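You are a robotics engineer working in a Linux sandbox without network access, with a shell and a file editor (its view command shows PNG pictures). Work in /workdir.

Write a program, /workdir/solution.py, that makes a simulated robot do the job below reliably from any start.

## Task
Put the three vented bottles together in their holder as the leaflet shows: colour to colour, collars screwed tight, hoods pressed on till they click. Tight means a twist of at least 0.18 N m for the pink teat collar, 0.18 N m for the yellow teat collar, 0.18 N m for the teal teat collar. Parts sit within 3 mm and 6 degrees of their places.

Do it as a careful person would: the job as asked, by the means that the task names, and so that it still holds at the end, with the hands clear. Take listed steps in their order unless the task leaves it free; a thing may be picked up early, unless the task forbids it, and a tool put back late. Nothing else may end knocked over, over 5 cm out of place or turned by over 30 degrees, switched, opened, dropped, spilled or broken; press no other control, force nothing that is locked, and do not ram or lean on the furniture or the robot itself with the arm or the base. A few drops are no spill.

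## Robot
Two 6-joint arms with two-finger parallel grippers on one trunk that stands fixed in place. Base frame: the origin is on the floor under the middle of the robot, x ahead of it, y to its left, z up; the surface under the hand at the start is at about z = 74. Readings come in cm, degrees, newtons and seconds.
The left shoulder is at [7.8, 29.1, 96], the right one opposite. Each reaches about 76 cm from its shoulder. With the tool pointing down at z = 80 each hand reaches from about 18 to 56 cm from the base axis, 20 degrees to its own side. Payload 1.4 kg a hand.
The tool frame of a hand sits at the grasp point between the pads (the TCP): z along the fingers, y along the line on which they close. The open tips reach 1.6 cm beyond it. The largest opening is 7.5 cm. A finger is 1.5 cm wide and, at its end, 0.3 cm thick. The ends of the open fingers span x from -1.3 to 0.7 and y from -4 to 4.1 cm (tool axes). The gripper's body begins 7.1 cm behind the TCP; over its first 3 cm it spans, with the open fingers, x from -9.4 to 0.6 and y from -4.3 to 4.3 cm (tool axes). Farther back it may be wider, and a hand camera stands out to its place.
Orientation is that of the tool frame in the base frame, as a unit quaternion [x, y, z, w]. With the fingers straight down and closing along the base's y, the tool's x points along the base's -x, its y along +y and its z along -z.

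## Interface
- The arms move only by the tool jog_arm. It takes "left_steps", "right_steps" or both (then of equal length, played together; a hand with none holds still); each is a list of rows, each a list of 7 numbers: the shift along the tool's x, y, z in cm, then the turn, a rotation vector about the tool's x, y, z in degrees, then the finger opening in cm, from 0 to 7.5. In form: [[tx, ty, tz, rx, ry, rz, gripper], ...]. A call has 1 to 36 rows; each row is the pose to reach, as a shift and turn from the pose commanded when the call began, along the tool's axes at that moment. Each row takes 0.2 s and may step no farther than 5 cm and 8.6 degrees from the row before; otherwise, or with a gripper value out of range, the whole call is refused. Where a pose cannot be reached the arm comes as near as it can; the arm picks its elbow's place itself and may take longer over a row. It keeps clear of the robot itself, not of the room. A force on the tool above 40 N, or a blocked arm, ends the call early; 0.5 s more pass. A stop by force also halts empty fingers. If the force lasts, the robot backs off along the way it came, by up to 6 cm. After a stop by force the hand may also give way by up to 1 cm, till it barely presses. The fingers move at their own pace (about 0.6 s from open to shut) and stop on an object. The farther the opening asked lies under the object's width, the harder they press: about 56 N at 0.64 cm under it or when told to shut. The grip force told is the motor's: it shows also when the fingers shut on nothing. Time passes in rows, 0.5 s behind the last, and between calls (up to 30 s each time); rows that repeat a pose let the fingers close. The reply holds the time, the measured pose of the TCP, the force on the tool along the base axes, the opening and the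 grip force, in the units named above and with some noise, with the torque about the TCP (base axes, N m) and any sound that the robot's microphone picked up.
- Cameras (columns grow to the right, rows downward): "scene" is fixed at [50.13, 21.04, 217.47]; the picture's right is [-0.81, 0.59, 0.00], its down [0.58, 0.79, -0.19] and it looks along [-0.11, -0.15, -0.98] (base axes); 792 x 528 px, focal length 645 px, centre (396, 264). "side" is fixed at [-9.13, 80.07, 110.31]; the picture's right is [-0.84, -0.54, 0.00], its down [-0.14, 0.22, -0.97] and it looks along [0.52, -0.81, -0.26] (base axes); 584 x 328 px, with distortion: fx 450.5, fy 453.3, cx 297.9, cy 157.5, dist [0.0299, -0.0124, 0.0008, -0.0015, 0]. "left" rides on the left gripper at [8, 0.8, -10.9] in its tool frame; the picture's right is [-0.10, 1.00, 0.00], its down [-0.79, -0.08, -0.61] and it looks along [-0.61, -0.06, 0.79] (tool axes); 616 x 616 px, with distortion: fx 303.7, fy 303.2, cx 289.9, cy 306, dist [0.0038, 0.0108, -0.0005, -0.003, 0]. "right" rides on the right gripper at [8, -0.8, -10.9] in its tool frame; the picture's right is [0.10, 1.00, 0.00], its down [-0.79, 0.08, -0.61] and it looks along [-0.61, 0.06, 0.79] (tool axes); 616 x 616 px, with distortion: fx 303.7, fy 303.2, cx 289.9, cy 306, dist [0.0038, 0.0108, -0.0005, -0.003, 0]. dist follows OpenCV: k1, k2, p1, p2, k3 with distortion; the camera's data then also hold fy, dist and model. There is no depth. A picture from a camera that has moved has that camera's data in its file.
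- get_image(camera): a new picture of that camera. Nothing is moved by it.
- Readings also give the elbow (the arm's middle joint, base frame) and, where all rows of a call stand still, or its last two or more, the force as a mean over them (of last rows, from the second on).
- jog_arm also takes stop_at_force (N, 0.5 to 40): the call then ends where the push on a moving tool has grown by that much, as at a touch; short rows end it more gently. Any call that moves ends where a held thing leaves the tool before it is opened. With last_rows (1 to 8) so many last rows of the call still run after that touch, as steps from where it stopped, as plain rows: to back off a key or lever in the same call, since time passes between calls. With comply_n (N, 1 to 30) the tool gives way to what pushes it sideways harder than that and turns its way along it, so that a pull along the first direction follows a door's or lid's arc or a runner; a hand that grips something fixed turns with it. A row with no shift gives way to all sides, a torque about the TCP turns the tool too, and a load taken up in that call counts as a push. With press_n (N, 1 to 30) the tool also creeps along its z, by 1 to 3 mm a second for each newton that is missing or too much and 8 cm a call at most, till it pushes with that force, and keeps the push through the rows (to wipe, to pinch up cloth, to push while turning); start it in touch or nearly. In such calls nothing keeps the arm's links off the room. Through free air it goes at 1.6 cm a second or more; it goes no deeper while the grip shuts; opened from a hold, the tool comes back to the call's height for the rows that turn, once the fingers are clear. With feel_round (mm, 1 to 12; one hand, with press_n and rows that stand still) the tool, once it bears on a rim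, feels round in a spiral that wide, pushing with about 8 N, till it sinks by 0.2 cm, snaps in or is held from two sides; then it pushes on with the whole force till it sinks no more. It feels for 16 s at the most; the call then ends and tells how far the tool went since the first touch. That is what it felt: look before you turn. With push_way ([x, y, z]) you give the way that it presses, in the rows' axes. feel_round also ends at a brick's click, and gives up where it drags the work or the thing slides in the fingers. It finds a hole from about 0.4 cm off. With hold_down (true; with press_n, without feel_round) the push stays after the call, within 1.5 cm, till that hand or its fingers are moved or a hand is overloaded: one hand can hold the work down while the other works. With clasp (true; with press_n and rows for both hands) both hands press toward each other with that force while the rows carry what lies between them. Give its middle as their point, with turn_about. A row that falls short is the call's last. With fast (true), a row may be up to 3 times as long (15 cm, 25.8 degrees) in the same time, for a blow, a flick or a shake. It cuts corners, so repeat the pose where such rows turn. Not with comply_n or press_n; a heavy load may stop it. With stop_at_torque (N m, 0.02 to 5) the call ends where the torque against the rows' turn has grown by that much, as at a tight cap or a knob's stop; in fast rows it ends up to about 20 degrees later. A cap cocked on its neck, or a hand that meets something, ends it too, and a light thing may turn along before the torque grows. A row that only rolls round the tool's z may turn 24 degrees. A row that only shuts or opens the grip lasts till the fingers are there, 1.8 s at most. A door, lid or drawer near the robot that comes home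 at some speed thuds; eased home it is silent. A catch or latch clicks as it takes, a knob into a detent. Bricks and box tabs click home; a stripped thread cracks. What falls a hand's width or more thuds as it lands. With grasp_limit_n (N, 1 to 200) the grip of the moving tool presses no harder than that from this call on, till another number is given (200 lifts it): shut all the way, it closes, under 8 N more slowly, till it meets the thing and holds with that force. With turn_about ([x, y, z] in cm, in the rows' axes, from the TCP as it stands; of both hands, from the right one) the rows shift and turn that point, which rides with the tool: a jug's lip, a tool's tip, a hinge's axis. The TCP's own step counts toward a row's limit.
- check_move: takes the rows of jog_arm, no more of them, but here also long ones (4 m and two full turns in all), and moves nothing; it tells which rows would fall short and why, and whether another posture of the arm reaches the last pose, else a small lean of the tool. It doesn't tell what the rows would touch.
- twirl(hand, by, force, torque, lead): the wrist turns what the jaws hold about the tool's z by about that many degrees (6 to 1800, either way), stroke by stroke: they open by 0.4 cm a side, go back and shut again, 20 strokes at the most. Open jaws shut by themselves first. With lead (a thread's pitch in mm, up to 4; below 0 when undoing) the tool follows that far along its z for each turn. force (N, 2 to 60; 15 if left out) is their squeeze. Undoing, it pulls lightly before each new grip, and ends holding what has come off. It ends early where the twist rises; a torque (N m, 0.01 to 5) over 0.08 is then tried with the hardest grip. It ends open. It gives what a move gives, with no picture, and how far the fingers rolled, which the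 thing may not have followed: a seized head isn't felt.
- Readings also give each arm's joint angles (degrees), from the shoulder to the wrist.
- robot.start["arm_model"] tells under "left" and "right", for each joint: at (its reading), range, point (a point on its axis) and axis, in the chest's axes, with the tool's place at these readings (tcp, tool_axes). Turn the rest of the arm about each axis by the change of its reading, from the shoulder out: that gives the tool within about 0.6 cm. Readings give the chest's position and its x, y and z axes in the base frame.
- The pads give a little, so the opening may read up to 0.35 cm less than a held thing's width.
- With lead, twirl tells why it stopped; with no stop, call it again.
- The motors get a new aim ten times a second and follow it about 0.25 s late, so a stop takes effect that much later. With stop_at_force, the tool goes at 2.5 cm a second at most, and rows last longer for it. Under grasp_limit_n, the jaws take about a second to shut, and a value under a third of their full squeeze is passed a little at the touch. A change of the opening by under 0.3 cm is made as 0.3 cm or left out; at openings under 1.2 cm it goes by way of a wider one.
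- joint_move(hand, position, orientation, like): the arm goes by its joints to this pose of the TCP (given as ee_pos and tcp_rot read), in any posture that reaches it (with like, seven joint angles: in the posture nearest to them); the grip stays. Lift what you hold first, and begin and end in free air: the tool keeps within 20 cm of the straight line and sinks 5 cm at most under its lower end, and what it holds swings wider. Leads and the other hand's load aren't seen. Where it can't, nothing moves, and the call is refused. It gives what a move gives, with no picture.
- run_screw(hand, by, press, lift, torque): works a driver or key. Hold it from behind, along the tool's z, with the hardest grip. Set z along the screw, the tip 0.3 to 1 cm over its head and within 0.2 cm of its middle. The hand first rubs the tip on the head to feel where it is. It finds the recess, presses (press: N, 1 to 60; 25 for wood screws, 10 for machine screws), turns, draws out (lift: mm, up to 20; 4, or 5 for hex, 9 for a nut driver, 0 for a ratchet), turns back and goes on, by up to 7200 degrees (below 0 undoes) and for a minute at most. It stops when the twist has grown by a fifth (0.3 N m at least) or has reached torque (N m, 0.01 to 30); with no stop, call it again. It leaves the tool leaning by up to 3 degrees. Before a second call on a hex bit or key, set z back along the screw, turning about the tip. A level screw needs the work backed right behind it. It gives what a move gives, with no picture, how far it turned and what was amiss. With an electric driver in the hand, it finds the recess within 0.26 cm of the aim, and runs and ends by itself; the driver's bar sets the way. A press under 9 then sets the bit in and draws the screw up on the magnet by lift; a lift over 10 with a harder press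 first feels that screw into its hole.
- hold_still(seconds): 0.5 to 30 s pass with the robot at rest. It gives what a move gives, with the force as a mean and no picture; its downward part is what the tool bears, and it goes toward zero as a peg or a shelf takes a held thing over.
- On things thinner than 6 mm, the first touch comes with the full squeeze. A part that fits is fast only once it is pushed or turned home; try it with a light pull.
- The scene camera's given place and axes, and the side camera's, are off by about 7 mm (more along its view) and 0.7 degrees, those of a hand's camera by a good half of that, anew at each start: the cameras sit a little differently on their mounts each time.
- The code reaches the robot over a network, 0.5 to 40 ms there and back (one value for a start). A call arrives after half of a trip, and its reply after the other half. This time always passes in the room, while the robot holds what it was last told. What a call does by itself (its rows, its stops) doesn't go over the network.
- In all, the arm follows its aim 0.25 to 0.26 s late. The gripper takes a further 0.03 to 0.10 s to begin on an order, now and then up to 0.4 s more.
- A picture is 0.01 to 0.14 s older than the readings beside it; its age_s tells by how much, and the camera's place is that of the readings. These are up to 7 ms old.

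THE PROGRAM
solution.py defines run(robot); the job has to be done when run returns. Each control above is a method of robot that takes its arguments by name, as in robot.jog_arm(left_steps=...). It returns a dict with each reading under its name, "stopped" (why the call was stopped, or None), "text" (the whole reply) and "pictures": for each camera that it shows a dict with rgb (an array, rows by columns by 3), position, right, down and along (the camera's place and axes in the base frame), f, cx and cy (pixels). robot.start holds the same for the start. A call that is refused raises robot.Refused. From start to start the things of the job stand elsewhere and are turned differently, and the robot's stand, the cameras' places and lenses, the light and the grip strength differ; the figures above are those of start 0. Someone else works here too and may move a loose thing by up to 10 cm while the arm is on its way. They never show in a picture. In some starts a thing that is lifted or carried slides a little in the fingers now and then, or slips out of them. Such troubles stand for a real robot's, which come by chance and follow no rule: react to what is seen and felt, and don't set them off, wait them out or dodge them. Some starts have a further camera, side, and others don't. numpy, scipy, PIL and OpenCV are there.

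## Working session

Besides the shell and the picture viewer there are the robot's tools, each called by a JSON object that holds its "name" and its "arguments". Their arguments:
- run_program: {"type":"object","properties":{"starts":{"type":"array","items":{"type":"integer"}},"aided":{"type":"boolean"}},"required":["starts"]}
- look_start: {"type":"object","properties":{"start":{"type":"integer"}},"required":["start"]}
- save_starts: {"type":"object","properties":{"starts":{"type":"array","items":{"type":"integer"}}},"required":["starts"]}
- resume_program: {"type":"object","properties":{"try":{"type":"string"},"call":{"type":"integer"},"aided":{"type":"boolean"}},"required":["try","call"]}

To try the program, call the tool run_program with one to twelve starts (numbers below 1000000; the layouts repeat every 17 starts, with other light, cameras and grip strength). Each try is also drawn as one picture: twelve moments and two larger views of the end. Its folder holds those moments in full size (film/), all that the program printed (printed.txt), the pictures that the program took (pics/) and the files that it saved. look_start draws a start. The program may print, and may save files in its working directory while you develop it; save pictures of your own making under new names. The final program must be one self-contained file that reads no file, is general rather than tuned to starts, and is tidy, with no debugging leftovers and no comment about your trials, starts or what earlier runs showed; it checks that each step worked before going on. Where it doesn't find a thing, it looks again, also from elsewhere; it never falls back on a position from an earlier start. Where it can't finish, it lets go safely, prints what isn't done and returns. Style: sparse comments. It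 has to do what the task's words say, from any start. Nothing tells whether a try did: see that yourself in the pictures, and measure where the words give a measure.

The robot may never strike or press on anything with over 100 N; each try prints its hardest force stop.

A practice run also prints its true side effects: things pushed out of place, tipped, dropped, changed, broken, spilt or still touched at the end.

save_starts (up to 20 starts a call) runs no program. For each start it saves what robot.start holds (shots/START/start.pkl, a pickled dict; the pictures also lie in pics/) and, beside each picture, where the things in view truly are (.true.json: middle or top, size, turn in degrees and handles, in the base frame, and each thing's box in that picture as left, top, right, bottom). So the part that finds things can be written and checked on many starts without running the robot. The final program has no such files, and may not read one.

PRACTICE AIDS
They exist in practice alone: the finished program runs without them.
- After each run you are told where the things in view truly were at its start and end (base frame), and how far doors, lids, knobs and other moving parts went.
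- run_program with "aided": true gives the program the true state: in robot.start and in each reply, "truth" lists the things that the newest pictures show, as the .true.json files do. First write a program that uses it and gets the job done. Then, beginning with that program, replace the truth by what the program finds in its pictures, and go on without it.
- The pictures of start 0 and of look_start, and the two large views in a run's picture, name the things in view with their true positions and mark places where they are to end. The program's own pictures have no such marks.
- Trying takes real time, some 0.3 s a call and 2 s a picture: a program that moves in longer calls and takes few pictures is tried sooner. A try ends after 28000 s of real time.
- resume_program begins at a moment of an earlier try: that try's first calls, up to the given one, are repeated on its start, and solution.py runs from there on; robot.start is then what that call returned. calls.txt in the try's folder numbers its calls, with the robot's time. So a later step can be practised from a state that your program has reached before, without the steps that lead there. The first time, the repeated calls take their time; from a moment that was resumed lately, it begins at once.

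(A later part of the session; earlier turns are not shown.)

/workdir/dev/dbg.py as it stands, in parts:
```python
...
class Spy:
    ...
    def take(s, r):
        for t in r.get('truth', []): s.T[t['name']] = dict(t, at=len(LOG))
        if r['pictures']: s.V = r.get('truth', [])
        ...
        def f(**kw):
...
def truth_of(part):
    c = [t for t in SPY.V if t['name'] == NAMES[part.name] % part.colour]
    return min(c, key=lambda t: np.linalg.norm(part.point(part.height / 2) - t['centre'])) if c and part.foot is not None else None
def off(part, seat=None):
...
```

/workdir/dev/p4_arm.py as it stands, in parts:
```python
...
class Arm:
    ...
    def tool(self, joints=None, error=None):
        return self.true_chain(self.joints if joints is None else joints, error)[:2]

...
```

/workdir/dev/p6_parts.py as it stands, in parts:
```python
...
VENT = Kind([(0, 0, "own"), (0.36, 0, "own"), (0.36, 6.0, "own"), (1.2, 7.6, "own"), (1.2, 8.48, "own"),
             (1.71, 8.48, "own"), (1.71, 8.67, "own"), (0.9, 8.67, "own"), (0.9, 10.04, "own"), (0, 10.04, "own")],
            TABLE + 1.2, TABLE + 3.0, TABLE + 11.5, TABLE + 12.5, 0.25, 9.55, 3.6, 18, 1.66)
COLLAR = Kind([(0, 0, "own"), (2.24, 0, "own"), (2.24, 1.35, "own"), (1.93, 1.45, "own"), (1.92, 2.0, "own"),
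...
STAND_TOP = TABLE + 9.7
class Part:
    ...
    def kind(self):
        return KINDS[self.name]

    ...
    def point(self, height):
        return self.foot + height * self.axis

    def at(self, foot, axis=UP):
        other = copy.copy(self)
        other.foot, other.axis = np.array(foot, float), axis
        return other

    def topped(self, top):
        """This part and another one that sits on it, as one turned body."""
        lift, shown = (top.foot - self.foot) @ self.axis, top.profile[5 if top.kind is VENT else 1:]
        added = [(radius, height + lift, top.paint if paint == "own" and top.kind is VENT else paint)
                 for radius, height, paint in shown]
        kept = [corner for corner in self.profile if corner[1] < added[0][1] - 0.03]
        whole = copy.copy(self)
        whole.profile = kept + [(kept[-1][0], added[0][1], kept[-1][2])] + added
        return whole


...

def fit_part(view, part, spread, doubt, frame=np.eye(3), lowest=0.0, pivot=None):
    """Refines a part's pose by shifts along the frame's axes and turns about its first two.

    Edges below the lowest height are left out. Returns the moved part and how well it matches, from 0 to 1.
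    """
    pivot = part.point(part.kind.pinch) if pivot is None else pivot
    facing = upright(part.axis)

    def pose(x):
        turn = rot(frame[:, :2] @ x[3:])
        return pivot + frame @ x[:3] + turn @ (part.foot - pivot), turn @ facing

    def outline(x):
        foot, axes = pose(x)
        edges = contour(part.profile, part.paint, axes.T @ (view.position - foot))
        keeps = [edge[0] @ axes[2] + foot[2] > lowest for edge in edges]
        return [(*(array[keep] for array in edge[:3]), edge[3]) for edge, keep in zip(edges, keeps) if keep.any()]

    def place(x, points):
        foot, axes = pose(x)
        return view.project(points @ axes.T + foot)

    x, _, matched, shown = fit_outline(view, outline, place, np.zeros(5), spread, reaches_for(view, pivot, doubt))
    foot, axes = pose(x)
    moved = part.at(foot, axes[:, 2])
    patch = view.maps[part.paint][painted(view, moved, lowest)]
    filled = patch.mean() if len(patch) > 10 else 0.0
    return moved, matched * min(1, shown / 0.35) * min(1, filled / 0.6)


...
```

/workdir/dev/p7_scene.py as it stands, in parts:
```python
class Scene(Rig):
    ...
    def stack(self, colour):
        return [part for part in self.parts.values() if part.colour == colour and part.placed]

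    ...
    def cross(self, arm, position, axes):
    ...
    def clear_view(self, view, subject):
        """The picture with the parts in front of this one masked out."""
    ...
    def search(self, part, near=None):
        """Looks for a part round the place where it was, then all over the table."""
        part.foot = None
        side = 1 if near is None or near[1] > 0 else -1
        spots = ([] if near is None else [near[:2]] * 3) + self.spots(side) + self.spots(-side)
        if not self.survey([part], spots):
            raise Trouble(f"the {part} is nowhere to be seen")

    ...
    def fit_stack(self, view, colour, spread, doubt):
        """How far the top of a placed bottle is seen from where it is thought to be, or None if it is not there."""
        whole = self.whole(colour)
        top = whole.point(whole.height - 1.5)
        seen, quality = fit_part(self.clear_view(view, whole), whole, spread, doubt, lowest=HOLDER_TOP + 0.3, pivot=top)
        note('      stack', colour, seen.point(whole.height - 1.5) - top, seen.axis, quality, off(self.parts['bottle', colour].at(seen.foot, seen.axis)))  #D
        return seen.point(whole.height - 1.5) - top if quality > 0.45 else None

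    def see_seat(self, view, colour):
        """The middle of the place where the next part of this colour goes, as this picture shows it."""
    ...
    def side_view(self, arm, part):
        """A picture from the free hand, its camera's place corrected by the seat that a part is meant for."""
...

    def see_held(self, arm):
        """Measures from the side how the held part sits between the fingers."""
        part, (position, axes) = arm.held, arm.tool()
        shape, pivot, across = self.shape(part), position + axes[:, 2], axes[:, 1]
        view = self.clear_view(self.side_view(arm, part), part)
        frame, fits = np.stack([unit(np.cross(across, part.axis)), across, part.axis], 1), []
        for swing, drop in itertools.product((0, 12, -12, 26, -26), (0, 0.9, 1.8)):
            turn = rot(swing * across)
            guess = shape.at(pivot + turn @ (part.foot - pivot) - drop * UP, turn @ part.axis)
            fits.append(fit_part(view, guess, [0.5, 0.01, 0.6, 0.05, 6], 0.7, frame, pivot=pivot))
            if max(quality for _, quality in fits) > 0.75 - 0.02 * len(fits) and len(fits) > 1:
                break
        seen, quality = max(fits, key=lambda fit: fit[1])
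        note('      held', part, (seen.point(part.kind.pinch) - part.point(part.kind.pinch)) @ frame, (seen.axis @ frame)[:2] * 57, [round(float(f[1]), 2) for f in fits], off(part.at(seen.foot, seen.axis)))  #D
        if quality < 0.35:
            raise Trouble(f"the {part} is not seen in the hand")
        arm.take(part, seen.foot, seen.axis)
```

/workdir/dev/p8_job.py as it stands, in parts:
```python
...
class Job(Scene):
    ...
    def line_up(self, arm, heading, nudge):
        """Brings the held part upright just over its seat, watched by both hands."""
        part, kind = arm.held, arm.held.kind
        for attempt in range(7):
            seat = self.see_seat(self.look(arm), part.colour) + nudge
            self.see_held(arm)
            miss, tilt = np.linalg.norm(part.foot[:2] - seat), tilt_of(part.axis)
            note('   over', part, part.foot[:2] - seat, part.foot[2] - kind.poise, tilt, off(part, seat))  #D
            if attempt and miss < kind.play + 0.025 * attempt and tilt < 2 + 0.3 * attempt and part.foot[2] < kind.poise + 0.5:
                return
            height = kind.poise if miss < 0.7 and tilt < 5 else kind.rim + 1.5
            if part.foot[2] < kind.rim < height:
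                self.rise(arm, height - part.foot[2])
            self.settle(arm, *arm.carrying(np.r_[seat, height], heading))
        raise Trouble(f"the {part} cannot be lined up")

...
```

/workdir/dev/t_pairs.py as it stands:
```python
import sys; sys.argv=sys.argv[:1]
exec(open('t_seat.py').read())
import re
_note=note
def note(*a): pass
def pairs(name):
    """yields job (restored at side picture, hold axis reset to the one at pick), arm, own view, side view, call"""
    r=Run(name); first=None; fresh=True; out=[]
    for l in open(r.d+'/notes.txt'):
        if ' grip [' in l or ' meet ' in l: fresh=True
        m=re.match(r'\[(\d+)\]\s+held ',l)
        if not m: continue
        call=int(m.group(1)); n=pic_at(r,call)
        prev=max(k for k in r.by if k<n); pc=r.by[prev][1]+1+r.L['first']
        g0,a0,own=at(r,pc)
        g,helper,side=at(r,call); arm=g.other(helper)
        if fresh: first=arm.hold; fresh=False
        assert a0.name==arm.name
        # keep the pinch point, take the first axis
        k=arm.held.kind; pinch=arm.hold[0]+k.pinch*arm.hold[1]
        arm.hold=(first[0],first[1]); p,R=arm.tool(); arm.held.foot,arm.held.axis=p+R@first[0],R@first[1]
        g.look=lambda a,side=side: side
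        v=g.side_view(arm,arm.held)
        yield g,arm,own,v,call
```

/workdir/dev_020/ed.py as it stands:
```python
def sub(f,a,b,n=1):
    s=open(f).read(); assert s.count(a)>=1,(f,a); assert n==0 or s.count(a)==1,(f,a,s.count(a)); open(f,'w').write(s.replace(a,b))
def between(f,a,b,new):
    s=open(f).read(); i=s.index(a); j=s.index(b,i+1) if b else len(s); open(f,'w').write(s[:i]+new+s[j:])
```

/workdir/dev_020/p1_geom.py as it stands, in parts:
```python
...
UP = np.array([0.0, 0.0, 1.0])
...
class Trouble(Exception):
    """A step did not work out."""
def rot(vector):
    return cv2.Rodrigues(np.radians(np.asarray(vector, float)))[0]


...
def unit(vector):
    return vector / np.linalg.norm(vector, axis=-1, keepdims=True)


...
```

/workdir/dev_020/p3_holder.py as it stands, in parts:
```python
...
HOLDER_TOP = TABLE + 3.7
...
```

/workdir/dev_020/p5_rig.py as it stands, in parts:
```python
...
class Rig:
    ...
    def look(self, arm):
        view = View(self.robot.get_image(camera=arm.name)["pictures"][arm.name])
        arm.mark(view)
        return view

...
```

View /workdir/view/a.png

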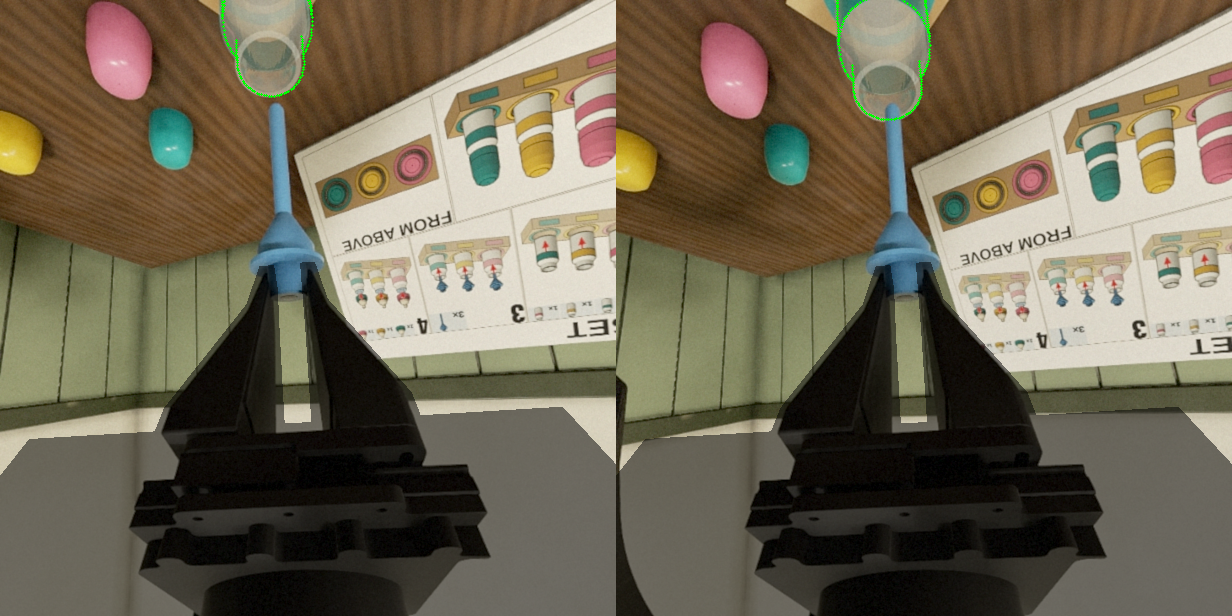

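```bash
cd /workdir/dev; cat > t_e.py <<'E'
from ed import *
sub('p6_parts.py','TABLE + 12.5, 0.25, 9.55, 3.6','TABLE + 12.5, 0.25, 9.72, 3.6')
sub('p6_parts.py','''        whole = copy.copy(self)
        whole.profile = kept + [(kept[-1][0], added[0][1], kept[-1][2])] + added
''','''        ledge = [(kept[-1][0], added[0][1], kept[-1][2])] if kept[-1][0] != added[0][0] else []
        whole = copy.copy(self)
        whole.profile = kept + ledge + added
''')
sub('p6_parts.py','''    filled = patch.mean() if len(patch) > 10 else 0.0
''','''    filled = 1.0 if not coloured else patch.mean() if len(patch) > 10 else 0.0
''')
sub('p6_parts.py','lowest=0.0, pivot=None):','lowest=0.0, pivot=None, coloured=True):')
sub('p6_parts.py','''    Edges below the lowest height are left out. Returns the moved part and how well it matches, from 0 to 1.
''','''    Edges below the lowest height are left out. Returns the moved part and how well its edges and, if asked, its
    colour match, from 0 to 1.
''')
sub('p7_scene.py','''        seen, quality = fit_part(self.clear_view(view, whole), whole, spread, doubt, lowest=HOLDER_TOP + 0.3, pivot=top)
''','''        seen, quality = fit_part(self.clear_view(view, whole), whole, spread, doubt, lowest=HOLDER_TOP + 0.3, pivot=top,
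                                 coloured=False)
''')
between('p7_scene.py','    def see_held(self',None,'''    def see_held(self, arm, front):
        """Measures from the side how the held part sits between the fingers; a swing must show from the front too."""
        part, (position, axes) = arm.held, arm.tool()
        shape, pivot, across = self.shape(part), position + axes[:, 2], axes[:, 1]
        side, front = (self.clear_view(view, part) for view in (self.side_view(arm, part), front))
        frame, fits = np.stack([unit(np.cross(across, part.axis)), across, part.axis], 1), []
        for swing, drop in itertools.product((0, 10, -10, 20, -20, 30, -30), (0, 0.9, 1.8)):
            turn = rot(swing * across)
            guess = shape.at(pivot + turn @ (part.foot - pivot) - drop * UP, turn @ part.axis)
            seen, quality = fit_part(side, guess, [0.5, 0.01, 0.6, 0.05, 6 if shape.height > 6 else 0.1], 0.7, frame,
                                     pivot=pivot)
            second = fit_part(front, seen, [0.3, 0.1, 0.2, 0.05, 0.05], 0.4, frame, pivot=pivot)[1]
            fits.append((quality + second - 0.25 * (swing != 0) - 0.1 * (drop != 0), quality, seen))
            if len(fits) > 1 and max(fit[0] for fit in fits) > 1.35 - 0.03 * len(fits):
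                break
        _, quality, seen = max(fits, key=lambda fit: fit[0])
        note('      held', part, (seen.point(part.kind.pinch) - part.point(part.kind.pinch)) @ frame, (seen.axis @ frame)[:2] * 57, [round(float(f[0]), 2) for f in fits], off(part.at(seen.foot, seen.axis)))  #D
        if quality < 0.35:
            raise Trouble(f"the {part} is not seen in the hand")
        arm.take(part, seen.foot, seen.axis)
''')
sub('p8_job.py','''            seat = self.see_seat(self.look(arm), part.colour) + nudge
            self.see_held(arm)
''','''            front = self.look(arm)
            seat = self.see_seat(front, part.colour) + nudge
            self.see_held(arm, front)
''')
E
python3 t_e.py
cat > t_a.py <<'E'
exec(open('t_pairs.py').read())
import time
rng=np.random.default_rng(0)
for name in sys.orig_argv[2:]:
  for g,arm,own,side,call in pairs(name):
    part=arm.held; g.side_view=lambda a,p,side=side: side
    foot0,axis0=part.foot.copy(),part.axis.copy(); position,axes=arm.tool(); pivot=position+axes[:,2]
    row=[]; t=truth_of(part); t0=time.time()
    for swing,drop in ((0,0),(rng.choice([-1,1])*rng.uniform(10,25),rng.uniform(0,1))):
        turn=rot(swing*axes[:,1]); arm.take(part,pivot+turn@(foot0-pivot)+drop*UP,turn@axis0)
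        try:
            g.see_held(arm,own); ang=np.degrees(np.arcsin(np.cross(axis0,part.axis)@axes[:,1]))
            row+=[f'| {swing:.0f} {drop:.1f} ->',round(ang,1),off(part)]
        except Trouble as e: row+=['|',swing,drop,e]
    print(call,part.name,part.colour,*row,round(time.time()-t0,1))
E
(python3 t_a.py 023_start7 023_start13 > /tmp/a1 2>&1 &  python3 t_a.py 023_start4 023_start10 023_start9 > /tmp/a2 2>&1; wait); cat /tmp/a1 | cut -c1-150
```

```text
58 bottle teal | 0 0.0 -> 0.0 ERR [-0.02 -0.05  0.13] tilt 1 | 14 0.0 -> 0.1 ERR [-0.02 -0.05  0.12] tilt 1 0.3
61 bottle teal | 0 0.0 -> -0.1 ERR [-0.02 -0.03  0.12] tilt 1 | 10 0.8 -> -0.0 ERR [-0.02 -0.04  0.12] tilt 1 0.3
79 bottle yellow | 0 0.0 -> 0.3 ERR [-0.04 -0.08  0.08] tilt 1 | 19 0.7 -> 0.3 ERR [-0.04 -0.08  0.08] tilt 1 0.6
82 bottle yellow | 0 0.0 -> -0.0 ERR [ 0.02 -0.1   0.09] tilt 0 | 18 0.9 -> 0.0 ERR [ 0.02 -0.1   0.1 ] tilt 0 0.6
100 bottle pink | 0 0.0 -> 1.0 ERR [ 0.04 -0.13  0.02] tilt 1 | -10 0.9 -> 0.9 ERR [ 0.04 -0.13  0.02] tilt 1 0.3
105 bottle pink | 0 0.0 -> 1.3 ERR [ 0.07 -0.14  0.01] tilt 0 | 11 0.7 -> 1.4 ERR [ 0.07 -0.14  0.02] tilt 0 0.3
123 vent teal | 0 0.0 -> 0.3 ERR [-0.05  0.03  0.09] tilt 0 | 23 0.5 -> -2.1 ERR [-0.12  0.05  0.47] tilt 0 0.6
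127 vent teal | 0 0.0 -> 0.9 ERR [-0.05  0.06  0.08] tilt 1 | -14 0.4 -> 0.6 ERR [-0.04  0.06  0.08] tilt 1 0.2
145 vent yellow | 0 0.0 -> 1.3 ERR [ 0.05  0.02 -0.02] tilt 1 | -12 0.7 -> 1.3 ERR [ 0.06  0.02 -0.01] tilt 1 0.2
149 vent yellow | 0 0.0 -> 1.2 ERR [ 0.01 -0.03  0.04] tilt 1 | -20 0.6 -> 1.1 ERR [ 0.01 -0.03  0.03] tilt 1 0.2
167 vent pink | 0 0.0 -> 0.8 ERR [ 0.07 -0.03  0.1 ] tilt 0 | 25 1.0 -> 0.8 ERR [ 0.07 -0.03  0.1 ] tilt 0 0.6
170 vent pink | 0 0.0 -> 0.7 ERR [ 0.13 -0.16  0.09] tilt 0 | -20 0.7 -> 0.7 ERR [ 0.13 -0.15  0.09] tilt 0 0.2
188 collar pink | 0 0.0 -> 0.0 ERR [ 0.13 -0.15 -0.12] tilt 1 | 16 0.1 -> 15.8 ERR [ 0.35  0.22 -0.42] tilt 1 0.6
194 collar pink | 0 0.0 -> 0.0 ERR [ 0.2  -0.02 -0.09] tilt 1 | 21 0.5 -> 0.8 ERR [ 0.21  0.   -0.09] tilt 1 0.6
199 collar pink | 0 0.0 -> 0.0 ERR [ 0.16 -0.1  -0.14] tilt 10 | -17 0.9 -> 2.7 ERR [ 0.19 -0.04 -0.09] tilt 10 0.6
202 collar pink | 0 0.0 -> 0.0 ERR [ 0.07 -0.1  -0.2 ] tilt 3 | -24 0.4 -> -4.0 ERR [ 0.01 -0.2  -0.27] tilt 3 0.6
205 collar pink | 0 0.0 -> 0.0 ERR [ 0.13 -0.11 -0.14] tilt 8 | 15 0.6 -> 4.8 ERR [ 0.2   0.01 -0.06] tilt 8 0.4
209 collar pink | 0 0.0 -> 0.0 ERR [ 0.17 -0.07 -0.15] tilt 5 | 15 0.4 -> 5.1 ERR [ 0.26  0.08 -0.08] tilt 5 0.5
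258 bottle pink | 0 0.0 -> 0.3 ERR [ 0.3   0.12 -0.13] tilt 1 | -13 0.6 -> 0.2 ERR [ 0.29  0.12 -0.12] tilt 1 0.3
261 bottle pink | 0 0.0 -> 0.2 ERR [ 0.2   0.15 -0.09] tilt 1 | 11 0.8 -> 0.2 ERR [ 0.2   0.15 -0.11] tilt 1 0.6
264 bottle pink | 0 0.0 -> 0.1 ERR [ 0.25  0.08 -0.08] tilt 1 | -14 0.9 -> -0.0 ERR [ 0.25  0.08 -0.09] tilt 1 0.7
291 collar yellow | 0 0.0 -> 0.0 ERR [ 0.11 -0.12 -0.04] tilt 1 | 11 0.3 -> 10.9 ERR [0.25 0.29 0.16] tilt 1 1.0
295 collar yellow | 0 0.0 -> 0.0 ERR [ 0.1  -0.11 -0.15] tilt 17 | 17 0.8 -> 6.8 ERR [ 0.13 -0.02 -0.05] tilt 17 0.5
299 collar yellow | 0 0.0 -> 0.0 ERR [ 0.13 -0.12 -0.11] tilt 3 | -13 0.1 -> 6.5 ERR [0.2  0.08 0.04] tilt 3 0.8
302 collar yellow | 0 0.0 -> -0.0 ERR [ 0.15  0.02 -0.07] tilt 4 | 13 0.1 -> 3.0 ERR [0.18 0.11 0.  ] tilt 4 0.6
306 collar yellow | 0 0.0 -> 0.0 ERR [ 0.07 -0.13 -0.12] tilt 12 | -19 0.3 -> 1.3 ERR [ 0.09 -0.08 -0.05] tilt 12 0.7
311 collar yellow | 0 0.0 -> -0.0 ERR [ 0.09 -0.17 -0.16] tilt 3 | 13 0.9 -> 3.0 ERR [ 0.13 -0.06 -0.1 ] tilt 3 1.2
315 collar yellow | 0 0.0 -> -0.0 ERR [ 0.15  0.03 -0.11] tilt 4 | 15 0.1 -> 5.5 ERR [0.21 0.21 0.  ] tilt 4 0.8
330 collar yellow | 0 0.0 -> 0.0 ERR [ 0.12 -0.03 -0.02] tilt 1 | 24 0.4 -> 3.9 ERR [0.15 0.08 0.05] tilt 1 1.1
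354 collar yellow | 0 0.0 -> 0.0 ERR [ 0.07 -0.09 -0.12] tilt 1 | 24 0.5 -> 4.3 ERR [ 0.11  0.05 -0.05] tilt 1 0.9
358 collar yellow | 0 0.0 -> 0.0 ERR [ 0.1 -0.1 -0.1] tilt 9 | -19 1.0 -> 0.7 ERR [ 0.11 -0.08 -0.08] tilt 9 0.6
361 collar yellow | 0 0.0 -> 0.0 ERR [ 0.04 -0.11 -0.17] tilt 3 | -24 0.5 -> 5.8 ERR [ 0.1   0.07 -0.07] tilt 3 1.1
364 collar yellow | 0 0.0 -> 0.0 ERR [ 0.11 -0.08 -0.18] tilt 9 | 17 0.5 -> 7.5 ERR [0.18 0.12 0.01] tilt 9 0.7
367 collar yellow | 0 0.0 -> 0.0 ERR [ 0.05 -0.07 -0.08] tilt 4 | 22 0.4 -> 1.8 ERR [ 0.07 -0.01 -0.07] tilt 4 0.9
370 collar yellow | 0 0.0 -> 0.0 ERR [ 0.11 -0.05 -0.16] tilt 17 | -21 0.9 -> -0.7 ERR [ 0.11 -0.07 -0.18] tilt 17 0.6
376 collar yellow | 0 0.0 -> 0.0 ERR [ 0.08 -0.13 -0.12] tilt 3 | 12 0.7 -> 1.7 ERR [ 0.09 -0.07 -0.09] tilt 3 0.5
400 collar yellow | 0 0.0 -> 0.0 ERR [ 0.08 -0.06 -0.07] tilt 1 | 25 0.0 -> 4.5 ERR [ 0.13  0.09 -0.01] tilt 1 0.8
405 collar yellow | 0 0.0 -> -0.0 ERR [ 0.1   0.04 -0.12] tilt 1 | 23 1.0 -> 3.0 ERR [ 0.14  0.14 -0.05] tilt 1 0.8
411 collar yellow | 0 0.0 -> 0.0 ERR [ 0.06 -0.06 -0.09] tilt 21 | 12 1.0 -> 2.2 ERR [ 0.07 -0.02 -0.  ] tilt 21 0.6
414 collar yellow | 0 0.0 -> 0.0 ERR [ 0.08 -0.13 -0.15] tilt 3 | 23 0.8 -> 3.4 ERR [ 0.12 -0.02 -0.09] tilt 3 0.7
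420 collar yellow | 0 0.0 -> -0.0 ERR [ 0.16 -0.02 -0.08] tilt 4 | -13 0.8 -> -3.5 ERR [ 0.12 -0.13 -0.16] tilt 4 0.9
428 collar yellow | 0 0.0 -> 0.0 ERR [ 0.13 -0.1  -0.17] tilt 4 | -24 0.3 -> -3.8 ERR [ 0.09 -0.22 -0.24] tilt 4 0.7
433 collar yellow | 0 0.0 -> 0.0 ERR [ 0.08 -0.1  -0.15] tilt 2 | -17 0.9 -> 3.4 ERR [ 0.11  0.01 -0.12] tilt 2 0.8
448 collar yellow | 0 0.0 -> 0.0 ERR [ 0.14  0.05 -0.03] tilt 27 | 11 0.7 -> 10.6 ERR [0.33 0.17 0.23] tilt 27 0.4
451 collar yellow | 0 0.0 -> 0.0 ERR [ 0.1  -0.02 -0.08] tilt 12 | -10 0.7 -> -0.4 ERR [ 0.09 -0.03 -0.09] tilt 12 0.3
455 collar yellow | 0 0.0 -> 0.0 ERR [ 0.06 -0.03 -0.1 ] tilt 2 | 10 0.8 -> 10.2 ERR [0.34 0.15 0.03] tilt 2 0.3
462 collar yellow | 0 0.0 -> 0.0 ERR [ 0.12 -0.02 -0.09] tilt 1 | -24 0.1 -> -3.9 ERR [ 0.02 -0.08 -0.1 ] tilt 1 0.6
512 bottle yellow | 0 0.0 -> 0.8 ERR [ 0.15  0.06 -0.03] tilt 1 | 23 0.1 -> 0.9 ERR [ 0.15  0.06 -0.04] tilt 1 1.1
517 bottle yellow | 0 0.0 -> 0.8 ERR [ 0.12  0.15 -0.04] tilt 1 | 16 1.0 -> 0.7 ERR [ 0.11  0.15 -0.05] tilt 1 1.2
520 bottle yellow | 0 0.0 -> 0.8 ERR [ 0.14  0.13 -0.04] tilt 1 | -18 0.3 -> 0.6 ERR [ 0.14  0.13 -0.05] tilt 1 0.4
538 collar teal | 0 0.0 -> 0.0 ERR [ 0.05  0.   -0.09] tilt 1 | -23 0.2 -> -3.3 ERR [ 0.01 -0.08 -0.15] tilt 1 0.6
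541 collar teal | 0 0.0 -> -0.0 ERR [ 0.1   0.05 -0.06] tilt 1 | -12 0.3 -> -11.9 ERR [-0.06 -0.26 -0.32] tilt 1 0.6
545 collar teal | 0 0.0 -> 0.0 ERR [ 0.11 -0.05 -0.06] tilt 12 | 18 0.8 -> 8.3 ERR [0.18 0.08 0.09] tilt 12 0.5
549 collar teal | 0 0.0 -> 0.0 ERR [ 0.   -0.11 -0.12] tilt 3 | 18 0.3 -> -1.6 ERR [-0.01 -0.14 -0.13] tilt 3 0.6
555 collar teal | 0 0.0 -> -0.0 ERR [ 0.06  0.03 -0.14] tilt 4 | -22 0.6 -> 7.7 ERR [ 0.17  0.24 -0.12] tilt 4 0.9
638 bottle teal | 0 0.0 -> 0.4 ERR [-0.21  0.08  0.07] tilt 1 | -24 0.4 -> 0.5 ERR [-0.21  0.08  0.08] tilt 1 0.8
642 bottle teal | 0 0.0 -> 0.5 ERR [-0.18  0.07  0.11] tilt 1 | -19 0.8 -> 0.4 ERR [-0.18  0.07  0.14] tilt 1 1.2
660 hood pink | 0 0.0 -> -0.0 ERR [-0.09  0.1  -0.04] tilt 1 | 12 0.4 -> 2.2 ERR [-0.08  0.14 -0.03] tilt 1 0.3
665 hood pink | 0 0.0 -> -0.0 ERR [-0.15  0.06 -0.06] tilt 2 | -11 0.8 -> -0.6 ERR [-0.16  0.04 -0.06] tilt 2 0.2
699 hood yellow | 0 0.0 -> -0.0 ERR [ 0.02 -0.02 -0.02] tilt 1 | 16 0.8 -> -3.8 ERR [-0.   -0.08 -0.05] tilt 1 0.4
702 hood yellow | 0 0.0 -> 0.0 ERR [ 0.01 -0.03 -0.04] tilt 1 | -15 0.1 -> 4.5 ERR [ 0.04  0.08 -0.07] tilt 1 0.4
739 hood teal | 0 0.0 -> -0.0 ERR [ 0.02  0.04 -0.07] tilt 1 | -20 0.3 -> 0.2 ERR [ 0.02  0.04 -0.07] tilt 1 0.4
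744 hood teal | 0 0.0 -> -0.0 ERR [ 0.03  0.1  -0.05] tilt 1 | 24 0.1 -> 4.2 ERR [ 0.04  0.11 -0.05] tilt 1 0.5
60 bottle teal | 0 0.0 -> 0.5 ERR [-0.13 -0.04  0.06] tilt 1 | 23 0.1 -> 0.6 ERR [-0.13 -0.04  0.07] tilt 1 0.5
67 bottle teal | 0 0.0 -> 0.4 ERR [-0.17 -0.05  0.08] tilt 1 | -16 0.5 -> 0.3 ERR [-0.17 -0.05  0.08] tilt 1 0.3
85 bottle yellow | 0 0.0 -> 0.8 ERR [-0.02 -0.07 -0.  ] tilt 1 | -25 0.8 -> 0.7 ERR [-0.02 -0.08 -0.  ] tilt 1 0.8
92 bottle yellow | 0 0.0 -> 0.4 ERR [-0.08 -0.03 -0.01] tilt 0 | -14 0.9 -> 0.3 ERR [-0.08 -0.02 -0.01] tilt 0 0.3
110 bottle pink | 0 0.0 -> 0.4 ERR [ 0.05 -0.12  0.  ] tilt 1 | -23 0.5 -> 0.4 ERR [ 0.05 -0.12  0.01] tilt 1 0.4
117 bottle pink | 0 0.0 -> 0.7 ERR [ 0.02 -0.07 -0.03] tilt 1 | 25 0.3 -> 0.8 ERR [ 0.02 -0.07 -0.03] tilt 1 0.6
135 vent teal | 0 0.0 -> 1.2 ERR [0.13 0.02 0.11] tilt 1 | -13 0.9 -> 1.1 ERR [0.13 0.02 0.11] tilt 1 0.2
139 vent teal | 0 0.0 -> 0.8 ERR [0.09 0.09 0.11] tilt 1 | -20 1.0 -> -1.0 ERR [0.15 0.03 0.15] tilt 1 0.2
157 vent yellow | 0 0.0 -> 0.7 ERR [0.01 0.04 0.04] tilt 1 | 24 0.7 -> 0.7 ERR [0.01 0.04 0.04] tilt 1 0.7
162 vent yellow | 0 0.0 -> 0.4 ERR [-0.04 -0.07  0.05] tilt 0 | 14 0.1 -> 0.4 ERR [-0.04 -0.07  0.05] tilt 0 0.4
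180 vent pink | 0 0.0 -> 0.8 ERR [ 0.05 -0.16 -0.02] tilt 0 | 20 0.7 -> 0.8 ERR [ 0.05 -0.16 -0.02] tilt 0 0.5
187 vent pink | 0 0.0 -> 0.7 ERR [ 0.13 -0.11  0.03] tilt 0 | 16 0.9 -> 0.7 ERR [ 0.13 -0.11  0.03] tilt 0 0.4
207 collar pink | 0 0.0 -> -0.0 ERR [ 0.1  -0.13 -0.11] tilt 1 | -18 0.6 -> 1.6 ERR [ 0.14 -0.1  -0.12] tilt 1 0.7
214 collar pink | 0 0.0 -> -0.0 ERR [-0.03 -0.14 -0.05] tilt 1 | 18 0.5 -> 7.9 ERR [ 0.19 -0.01 -0.21] tilt 1 0.6
221 collar pink | 0 0.0 -> 0.0 ERR [ 0.   -0.05 -0.12] tilt 4 | -11 1.0 -> -11.3 ERR [-0.29 -0.21 -0.3 ] tilt 4 0.5
268 bottle pink | 0 0.0 -> 0.6 ERR [0.17 0.09 0.11] tilt 0 | -10 0.8 -> 0.6 ERR [0.18 0.1  0.1 ] tilt 0 0.6
275 bottle pink | 0 0.0 -> 0.7 ERR [0.15 0.01 0.19] tilt 1 | 25 0.6 -> 0.7 ERR [0.14 0.01 0.2 ] tilt 1 1.2
282 bottle pink | 0 0.0 -> 0.6 ERR [0.1  0.07 0.11] tilt 1 | 13 0.7 -> 0.8 ERR [0.09 0.06 0.12] tilt 1 0.6
302 collar yellow | 0 0.0 -> 0.0 ERR [-0.07 -0.04 -0.04] tilt 0 | -13 0.6 -> -2.9 ERR [-0.15 -0.1  -0.07] tilt 0 0.6
305 collar yellow | 0 0.0 -> -0.0 ERR [-0.04  0.06  0.02] tilt 0 | 24 0.1 -> 4.4 ERR [0.07 0.14 0.04] tilt 0 0.8
355 bottle yellow | 0 0.0 -> 0.5 ERR [ 0.16  0.06 -0.07] tilt 0 | 17 0.7 -> 0.5 ERR [ 0.16  0.07 -0.08] tilt 0 1.7
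361 bottle yellow | 0 0.0 -> 0.3 ERR [ 0.13  0.1  -0.11] tilt 0 | -16 0.1 -> 0.3 ERR [ 0.14  0.1  -0.11] tilt 0 0.6
367 bottle yellow | 0 0.0 -> 0.3 ERR [ 0.16  0.03 -0.14] tilt 0 | -21 0.1 -> 0.3 ERR [ 0.16  0.03 -0.14] tilt 0 0.5
387 collar teal | 0 0.0 -> -0.0 ERR [ 0.01  0.1  -0.1 ] tilt 1 | -23 0.5 -> -3.1 ERR [-0.08  0.04 -0.05] tilt 1 0.6
392 collar teal | 0 0.0 -> -0.0 ERR [-0.    0.04 -0.12] tilt 0 | -24 0.8 -> -23.7 ERR [-0.66 -0.37 -0.07] tilt 0 0.8
396 collar teal | 0 0.0 -> 0.0 ERR [-0.02  0.06 -0.01] tilt 4 | 12 0.1 -> 1.9 ERR [ 0.03  0.09 -0.05] tilt 4 0.5
402 collar teal | 0 0.0 -> -0.0 ERR [-0.    0.07 -0.09] tilt 2 | 11 0.9 -> 1.1 ERR [ 0.02  0.08 -0.09] tilt 2 0.5
405 collar teal | 0 0.0 -> -0.0 ERR [ 0.07  0.04 -0.04] tilt 1 | 17 0.2 -> 17.4 ERR [ 0.56  0.34 -0.58] tilt 1 0.5
410 collar teal | 0 0.0 -> 0.0 ERR [-0.03  0.06 -0.05] tilt 6 | 20 0.3 -> 10.1 ERR [ 0.23  0.22 -0.28] tilt 6 0.7
417 collar teal | 0 0.0 -> 0.0 ERR [ 0.04  0.04 -0.07] tilt 0 | -17 0.5 -> 3.1 ERR [ 0.12  0.09 -0.1 ] tilt 0 0.6
431 collar teal | 0 0.0 -> 0.0 ERR [ 0.01  0.11 -0.07] tilt 2 | 22 0.1 -> 1.8 ERR [ 0.05  0.14 -0.08] tilt 2 0.8
434 collar teal | 0 0.0 -> -0.0 ERR [ 0.03  0.08 -0.13] tilt 1 | -13 0.8 -> -13.0 ERR [-0.3  -0.12 -0.16] tilt 1 0.7
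438 collar teal | 0 0.0 -> 0.0 ERR [-0.01  0.05 -0.08] tilt 4 | 17 1.0 -> 7.3 ERR [ 0.18  0.17 -0.24] tilt 4 0.7
445 collar teal | 0 0.0 -> 0.0 ERR [ 0.03  0.04 -0.1 ] tilt 0 | 24 0.8 -> 4.4 ERR [ 0.15  0.11 -0.14] tilt 0 0.8
493 bottle teal | 0 0.0 -> -0.0 ERR [-0.13  0.11  0.06] tilt 0 | -17 0.8 -> -0.1 ERR [-0.13  0.11  0.06] tilt 0 1.3
496 bottle teal | 0 0.0 -> -0.0 ERR [-0.09  0.11  0.02] tilt 0 | -20 0.9 -> 0.1 ERR [-0.08  0.11  0.02] tilt 0 1.2
499 bottle teal | 0 0.0 -> 0.2 ERR [-0.15  0.12  0.05] tilt 0 | 11 0.8 -> 0.3 ERR [-0.15  0.12  0.05] tilt 0 0.5
517 hood pink | 0 0.0 -> 0.0 ERR [-0.09  0.01 -0.03] tilt 0 | -15 1.0 -> -14.9 ERR [-0.42 -0.37  0.23] tilt 0 0.4
522 hood pink | 0 0.0 -> -0.0 ERR [-0.05 -0.08  0.04] tilt 2 | -22 0.5 -> -1.7 ERR [-0.07 -0.11  0.04] tilt 2 0.5
527 hood pink | 0 0.0 -> 0.0 ERR [-0.05 -0.02 -0.04] tilt 1 | -23 0.1 -> -3.2 ERR [-0.1  -0.08 -0.02] tilt 1 0.5
563 hood yellow | 0 0.0 -> 0.0 ERR [ 0.   -0.06 -0.04] tilt 1 | -21 0.8 -> -0.6 ERR [-0.01 -0.07 -0.03] tilt 1 0.4
568 hood yellow | 0 0.0 -> 0.0 ERR [-0.02 -0.04 -0.08] tilt 1 | 15 0.8 -> 4.8 ERR [ 0.05  0.01 -0.06] tilt 1 0.3
604 hood teal | 0 0.0 -> 0.0 ERR [ 0.01  0.08 -0.06] tilt 1 | 13 0.4 -> 3.4 ERR [ 0.07  0.12 -0.08] tilt 1 0.3
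609 hood teal | 0 0.0 -> 0.0 ERR [-0.01  0.01 -0.  ] tilt 1 | 18 0.1 -> 8.1 ERR [ 0.15  0.1  -0.11] tilt 1 0.4
```

```bash
cd /workdir/dev; awk -F'|' '{print $1 "|" $2}' /tmp/a2 | python3 -c "
import sys,re
n=0
for l in sys.stdin:
    m=re.search(r'-> (\S+) ERR \[(.*?)\]',l)
    n+=1
    if not m or abs(float(m.group(1)))>2 or max(abs(float(x)) for x in m.group(2).split())>0.25: print(l.rstrip())
print(n)"; grep -c . /tmp/a2; cat ../runs/023_start7/printed.txt | head; sed -n 1,12p ../runs/023_start7/calls.txt
```

```text
534 hood pink | 0 0.0 -> -0.0 ERR [-0.55  0.09 -0.09] tilt 1
403 bottle teal | 0 0.0 -> 0.2 ERR [-0.3   0.08  0.1 ] tilt 0
406 bottle teal | 0 0.0 -> 0.1 ERR [-0.31  0.1   0.18] tilt 1
113
113
A step went wrong: the yellow collar cannot be lined up.
A step went wrong: the right hand cannot reach [44.  4. 91.].
A step went wrong: the yellow collar cannot be lined up.
A step went wrong: the yellow collar cannot be lined up.
A step went wrong: the yellow collar cannot be brought to its place as it is held.
solution.py:31: RuntimeWarning: invalid value encountered in divide
  return vector / np.linalg.norm(vector, axis=-1, keepdims=True)
UNDONE []
1 3.5 s jog_arm
2 7.8 s jog_arm
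3 7.8 s get_image
4 11.7 s jog_arm
5 11.7 s get_image
6 13.2 s jog_arm
7 13.2 s get_image
8 15.8 s jog_arm
9 15.8 s get_image
10 17.8 s jog_arm
11 17.8 s get_image
12 21.6 s jog_arm
```

```bash
cd /workdir/runs; awk '/MARK install hood pink/,/MARK press hood pink/' 023_start4/notes.txt | grep -v "settle\|cross" | cut -c1-170; for d in 023_start*; do grep -A40 " grip \[" $d/notes.txt | grep -m100 " held " | awk -v d=$d '{print d, $0}' | python3 -c "
import sys,re
for l in sys.stdin:
    m=re.search(r'held (.*?) \[(.*?)\]',l); v=[float(x) for x in m.group(2).split()]
    if max(abs(x) for x in v)>0.35: print(l[:140].rstrip())"; done
```

```text
[523] MARK install hood pink
[523]    plan pink hood right [ 1.52 13.06 30.    0.  ] 12.92 46.62
[526]    pick pink hood [-0.55 -0.07  0.17] 0.97 ERR [ 0.38 -0.27  0.17] tilt 0
[529]    grip [-0.12 -0.02 -0.06] 4.21
[532]       holder [-0.6   0.03 -0.11] 0.45
[532]       stack pink [-0.55  0.08  0.  ] [0.01 0.   1.  ] 0.81 ERR [-0.61  0.   -0.01] tilt 0
[532]    watch left [ 26.2   10.26 104.5 ] -12.43 45.0 vs 87.43 0.59
[534]       side holder [-0.03  0.04  0.  ] 0.88
[534]       stack pink [ 0.47 -0.02  0.08] [0. 0. 1.] 0.81 ERR [-0.09 -0.03  0.07] tilt 0
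[534]       held pink hood [-0.2  -0.    0.12] [-2.5   0.04] [0.78, 0.41] ERR [-0.56  0.03 -0.11] tilt 1
[534]    over pink hood [0.3  0.22] 1.79 2.61 TRUE miss [0.3 0.1] tilt 1 foot 92.3
[540]       holder [-0.54  0.05 -0.47] 0.61
[540]       stack pink [0.02 0.01 0.09] [0.01 0.   1.  ] 0.78 ERR [-0.03 -0.09  0.08] tilt 0
[541]       side holder [ 0.45 -0.05  0.  ] 0.8
[541]       stack pink [-0.11  0.06  0.08] [0. 0. 1.] 0.8 ERR [-0.1  -0.02  0.07] tilt 0
[541]       held pink hood [ 0.06  0.   -0.09] [3.78 0.04] [0.86, 0.87] ERR [-0.   -0.02  0.  ] tilt 3
[541]    over pink hood [-0.23 -0.01] -0.29 3.91 TRUE miss [-0.2  0.1] tilt 3 foot 90.1
[545]       holder [-0.04 -0.04  0.09] 0.52
[545]       stack pink [0.04 0.05 0.04] [0.01 0.   1.  ] 0.78 ERR [-0.04 -0.05  0.03] tilt 0
[546]       side holder [ 0.52 -0.    0.  ] 0.8
[546]       stack pink [-0.14  0.01  0.1 ] [0. 0. 1.] 0.81 ERR [-0.11 -0.02  0.09] tilt 0
[546]       held pink hood [-0.04 -0.    0.01] [-2.63  0.04] [0.86, 0.86] ERR [ 0.07 -0.09 -0.01] tilt 2
[546]    over pink hood [0.03 0.04] 0.1 2.71 TRUE miss [0. 0.] tilt 2 foot 90.5
[552]       holder [ 0.04  0.04 -0.01] 0.53
[552]       stack pink [0.03 0.02 0.05] [0.01 0.   1.  ] 0.78 ERR [-0.04 -0.07  0.04] tilt 0
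[553]       side holder [ 0.53 -0.03  0.  ] 0.79
[553]       stack pink [-0.13  0.03  0.08] [0. 0. 1.] 0.82 ERR [-0.1  -0.03  0.07] tilt 0
[553]       held pink hood [ 0.02 -0.   -0.01] [0.2  0.04] [0.87, 0.87] ERR [ 0.04 -0.11 -0.02] tilt 1
[553]    over pink hood [-0.11 -0.07] -0.22 0.47 TRUE miss [-0.1  0. ] tilt 1 foot 90.3
[554]    down [-0.07  0.05] 0.16 [4.9 4.1 1.2]
[555]    down [-0.16 -0.16] 0.19 [1.  0.4 1.9]
[559]       holder [-0.02 -0.09  0.09] 0.63
[559]       stack pink [-0.    0.08 -0.05] [0.01 0.   1.  ] 0.77 ERR [-0.07 -0.02 -0.06] tilt 0
[560]       side holder [0.57 0.1  0.  ] 0.82
[560]       stack pink [-0.02 -0.05 -0.02] [0. 0. 1.] 0.82 ERR [-0.04 -0.04 -0.03] tilt 0
[560]    check pink hood [0.04 0.03 0.  ] 1.16 0.77 ERR [ 0.04  0.03 -0.1 ] tilt 0
[560]    check pink hood [-0.24  0.05  0.12] 0.71 0.71 ERR [-0.24  0.05  0.02] tilt 0
[560] MARK press hood pink
023_start7 [123]       held vent for the teal bottle [ 0.61 -0.   -0.44] [0.3 0.2] [0.78, 0.48] ERR [-0.05  0.03  0.09] tilt 0
023_start7 [145]       held vent for the yellow bottle [ 0.69 -0.   -0.4 ] [1.29 0.05] [0.82, 0.49] ERR [ 0.05  0.02 -0.02] tilt 1
023_start7 [167]       held vent for the pink bottle [ 0.59  0.   -0.25] [ 0.84 -0.46] [0.78, 0.78] ERR [ 0.07 -0.03  0.1 ] tilt 0
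023_start7 [295]       held yellow collar [-0.12 -0.   -0.39] [-13.68   0.11] [0.7, 0.45, 0.41] ERR [ 0.12 -0.04 -0.03] tilt 17
```

```bash
cd /workdir/dev; cat > t_a.py <<'E'
exec(open('t_pairs.py').read())
for name in ('023_start7','023_start4','023_start10','023_start9','023_start13'):
    r=Run(name); pend=None
    for l in open(r.d+'/notes.txt'):
        m=re.match(r'\[(\d+)\]\s+pick (.*?) \[',l)
        if m: pend=(int(m.group(1)),m.group(2))
        m=re.match(r'\[(\d+)\]\s+held (.*?) \[(.*?)\]',l)
        if m and pend:
            g,arm,v=at(r,pend[0]); part=[p for p in g.parts.values() if str(p)==pend[1]][0]; pend=None
            cv=g.clear_view(v,part); low=STAND_TOP if part.kind is VENT else 0
            a,qa=fit_part(cv,g.shape(part),[1,1,0.08,1,1],0.8,lowest=low)
            b,qb=fit_part(cv,a,[1,1,0.6,0.5,0.5],0.3,lowest=low)
            across=arm.tool()[1][:,1]; frame=np.stack([unit(np.cross(across,UP)),across,UP],1)
            k=part.kind.pinch
            print(name[4:],part.name,part.colour,'side says',m.group(3),'| z-free',(b.point(k)-a.point(k))@frame,'a z',round(a.foot[2]-part.kind.rest,2),round(qa,2),round(qb,2))
E
python3 t_a.py 2>&1 | sort -k2,2 -s | cut -c1-150
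```

```text
start7 bottle teal side says -0.15  0.    0.01 | z-free [ 0.02 -0.   -0.02] a z -0.2 0.92 0.92
start7 bottle yellow side says -0.08  0.    0.07 | z-free [ 0.02 -0.   -0.02] a z -0.17 0.87 0.87
start7 bottle pink side says -0.04 -0.    0.11 | z-free [ 0.03 -0.   -0.03] a z -0.29 0.87 0.89
start4 bottle teal side says -0.22 -0.   -0.06 | z-free [-0. -0.  0.] a z 0.04 0.87 0.87
start4 bottle yellow side says  0.08 -0.    0.18 | z-free [ 0.01 -0.   -0.02] a z -0.15 0.86 0.87
start4 bottle pink side says 0.09 0.   0.18 | z-free [ 0.01 -0.   -0.02] a z -0.17 0.89 0.89
start10 bottle teal side says -0.24  0.    0.14 | z-free [ 0.01 -0.   -0.01] a z -0.07 0.91 0.91
start10 bottle yellow side says -0.05 -0.    0.06 | z-free [ 0.01 -0.   -0.01] a z -0.11 0.93 0.93
start10 bottle pink side says -0.1   0.    0.08 | z-free [ 0.01 -0.   -0.01] a z -0.06 0.86 0.87
start9 bottle teal side says 0.08 0.   0.01 | z-free [ 0.01 -0.   -0.02] a z -0.18 0.91 0.92
start9 bottle yellow side says 0.02 0.   0.07 | z-free [ 0.02 -0.   -0.02] a z -0.19 0.93 0.93
start9 bottle pink side says -0.08  0.    0.14 | z-free [ 0.01 -0.   -0.01] a z -0.14 0.89 0.89
start13 bottle teal side says -0.03  0.   -0.01 | z-free [ 0.01 -0.   -0.02] a z -0.16 0.87 0.87
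start13 bottle yellow side says 0.02 0.   0.02 | z-free [ 0.01 -0.   -0.01] a z -0.1 0.86 0.86
start13 bottle pink side says 0.04 0.   0.01 | z-free [ 0.02 -0.   -0.03] a z -0.19 0.91 0.91
start7 collar pink side says -0.12  0.   -0.09 | z-free [-0.05 -0.01  0.06] a z 0.21 0.86 0.85
start7 collar yellow side says 0.09 0.   0.26 | z-free [-0.04 -0.    0.05] a z 0.18 0.85 0.84
start7 collar yellow side says  0.03  0.   -0.1  | z-free [ 0.01  0.   -0.01] a z 0.27 0.82 0.82
start7 collar yellow side says -0.12  0.   -0.11 | z-free [-0. -0.  0.] a z 0.23 0.85 0.85
start7 collar teal side says  0.02  0.   -0.18 | z-free [-0.02 -0.    0.02] a z 0.08 0.82 0.82
start4 collar pink side says -0.26  0.    0.02 | z-free [-0.04 -0.    0.06] a z 0.53 0.85 0.85
start4 collar yellow side says -0.13 -0.   -0.17 | z-free [-0.01 -0.    0.01] a z 0.11 0.82 0.82
start4 collar teal side says -0.04  0.   -0.34 | z-free [-0.04 -0.    0.05] a z 0.2 0.81 0.81
start10 collar pink side says -0.12  0.   -0.01 | z-free [-0.05  0.    0.06] a z 0.22 0.88 0.87
start10 collar yellow side says -0.16 -0.   -0.08 | z-free [-0.02 -0.    0.03] a z 0.08 0.84 0.84
start10 collar teal side says  0.16 -0.   -0.1  | z-free [-0.03 -0.    0.04] a z 0.13 0.89 0.88
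start9 collar pink side says -0.09 -0.   -0.04 | z-free [-0.04 -0.    0.04] a z 0.19 0.84 0.83
start9 collar yellow side says -0.12 -0.   -0.13 | z-free [-0.02 -0.    0.02] a z 0.08 0.82 0.82
start9 collar teal side says -0.06 -0.   -0.05 | z-free [-0.03 -0.    0.04] a z 0.1 0.72 0.71
start13 collar pink side says  0.03  0.   -0.23 | z-free [-0.01 -0.    0.01] a z 0.18 0.87 0.87
start13 collar yellow side says -0.16 -0.   -0.21 | z-free [-0.01 -0.    0.01] a z 0.09 0.8 0.79
start13 collar teal side says -0.14  0.   -0.13 | z-free [-0.01 -0.    0.01] a z -0.02 0.77 0.77
start7 hood pink side says -0.16  0.    0.04 | z-free [-0.01 -0.    0.01] a z 0.06 0.96 0.96
start7 hood yellow side says -0.21 -0.    0.13 | z-free [-0.05 -0.01  0.04] a z 0.38 0.99 0.99
start7 hood teal side says -0.11 -0.   -0.01 | z-free [-0.02 -0.    0.02] a z 0.15 0.99 1.0
start4 hood pink side says -0.2  -0.    0.12 | z-free [-0.02 -0.    0.02] a z 0.17 0.97 0.97
start4 hood yellow side says -0.23 -0.    0.04 | z-free [-0.06 -0.01  0.06] a z 0.53 0.96 0.96
start4 hood teal side says -0.13 -0.   -0.16 | z-free [-0.03 -0.    0.03] a z 0.36 1.0 1.0
start10 hood pink side says -0.11 -0.    0.13 | z-free [-0.    0.    0.01] a z 0.01 0.99 0.99
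start10 hood yellow side says -0.16 -0.    0.12 | z-free [-0.03 -0.    0.03] a z 0.19 1.0 1.0
start10 hood teal side says -0.02 -0.    0.05 | z-free [-0.01  0.    0.01] a z 0.12 0.99 0.99
start9 hood pink side says -0.06 -0.    0.07 | z-free [ 0.01  0.   -0.01] a z -0.08 0.96 0.96
start9 hood yellow side says -0.24 -0.01  0.09 | z-free [-0.01 -0.    0.01] a z 0.04 0.96 0.96
start9 hood teal side says -0.08 -0.   -0.02 | z-free [-0. -0.  0.] a z -0.03 0.96 0.96
start13 hood pink side says -0.17 -0.   -0.   | z-free [ 0.01  0.   -0.01] a z -0.09 0.96 0.96
start13 hood yellow side says -0.2   0.    0.04 | z-free [-0.01 -0.    0.01] a z 0.03 0.95 0.95
start13 hood teal side says -0.15 -0.   -0.01 | z-free [ 0.  0. -0.] a z -0.05 0.94 0.94
start7 vent teal side says  0.61 -0.   -0.44 | z-free [ 0.75  0.02 -0.46] a z -0.04 0.61 0.75
start7 vent yellow side says  0.69 -0.   -0.4  | z-free [ 0.64 -0.02 -0.39] a z -0.08 0.64 0.72
start7 vent pink side says  0.59  0.   -0.25 | z-free [ 0.38 -0.02 -0.27] a z -0.06 0.65 0.65
start4 vent teal side says  0.04  0.   -0.11 | z-free [ 0.01 -0.   -0.01] a z 0.0 0.73 0.73
start4 vent yellow side says 0.27 0.   0.09 | z-free [ 0.1  -0.01 -0.08] a z -0.05 0.76 0.75
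start4 vent pink side says  0.08 -0.    0.05 | z-free [-0.04 -0.    0.02] a z 0.02 0.77 0.76
start10 vent teal side says  0.11  0.   -0.02 | z-free [-0.01  0.    0.01] a z 0.01 0.77 0.77
start10 vent yellow side says  0.22  0.   -0.05 | z-free [ 0.01 -0.   -0.01] a z -0.01 0.76 0.76
start10 vent pink side says 0.2  0.01 0.09 | z-free [-0.02  0.    0.01] a z 0.02 0.76 0.76
start9 vent teal side says  0.23  0.   -0.09 | z-free [ 0.14 -0.01 -0.09] a z -0.05 0.73 0.73
start9 vent yellow side says  0.19  0.   -0.08 | z-free [ 0.1  -0.01 -0.07] a z -0.05 0.69 0.68
start9 vent pink side says 0.25 0.   0.02 | z-free [ 0.11 -0.01 -0.08] a z -0.04 0.74 0.73
start13 vent teal side says  0.29  0.   -0.17 | z-free [ 0.16 -0.01 -0.09] a z -0.07 0.82 0.82
start13 vent yellow side says  0.29  0.   -0.12 | z-free [ 0.15 -0.   -0.08] a z -0.08 0.81 0.72
start13 vent pink side says  0.31  0.01 -0.11 | z-free [ 0.41 -0.02 -0.27] a z -0.08 0.77 0.68
```

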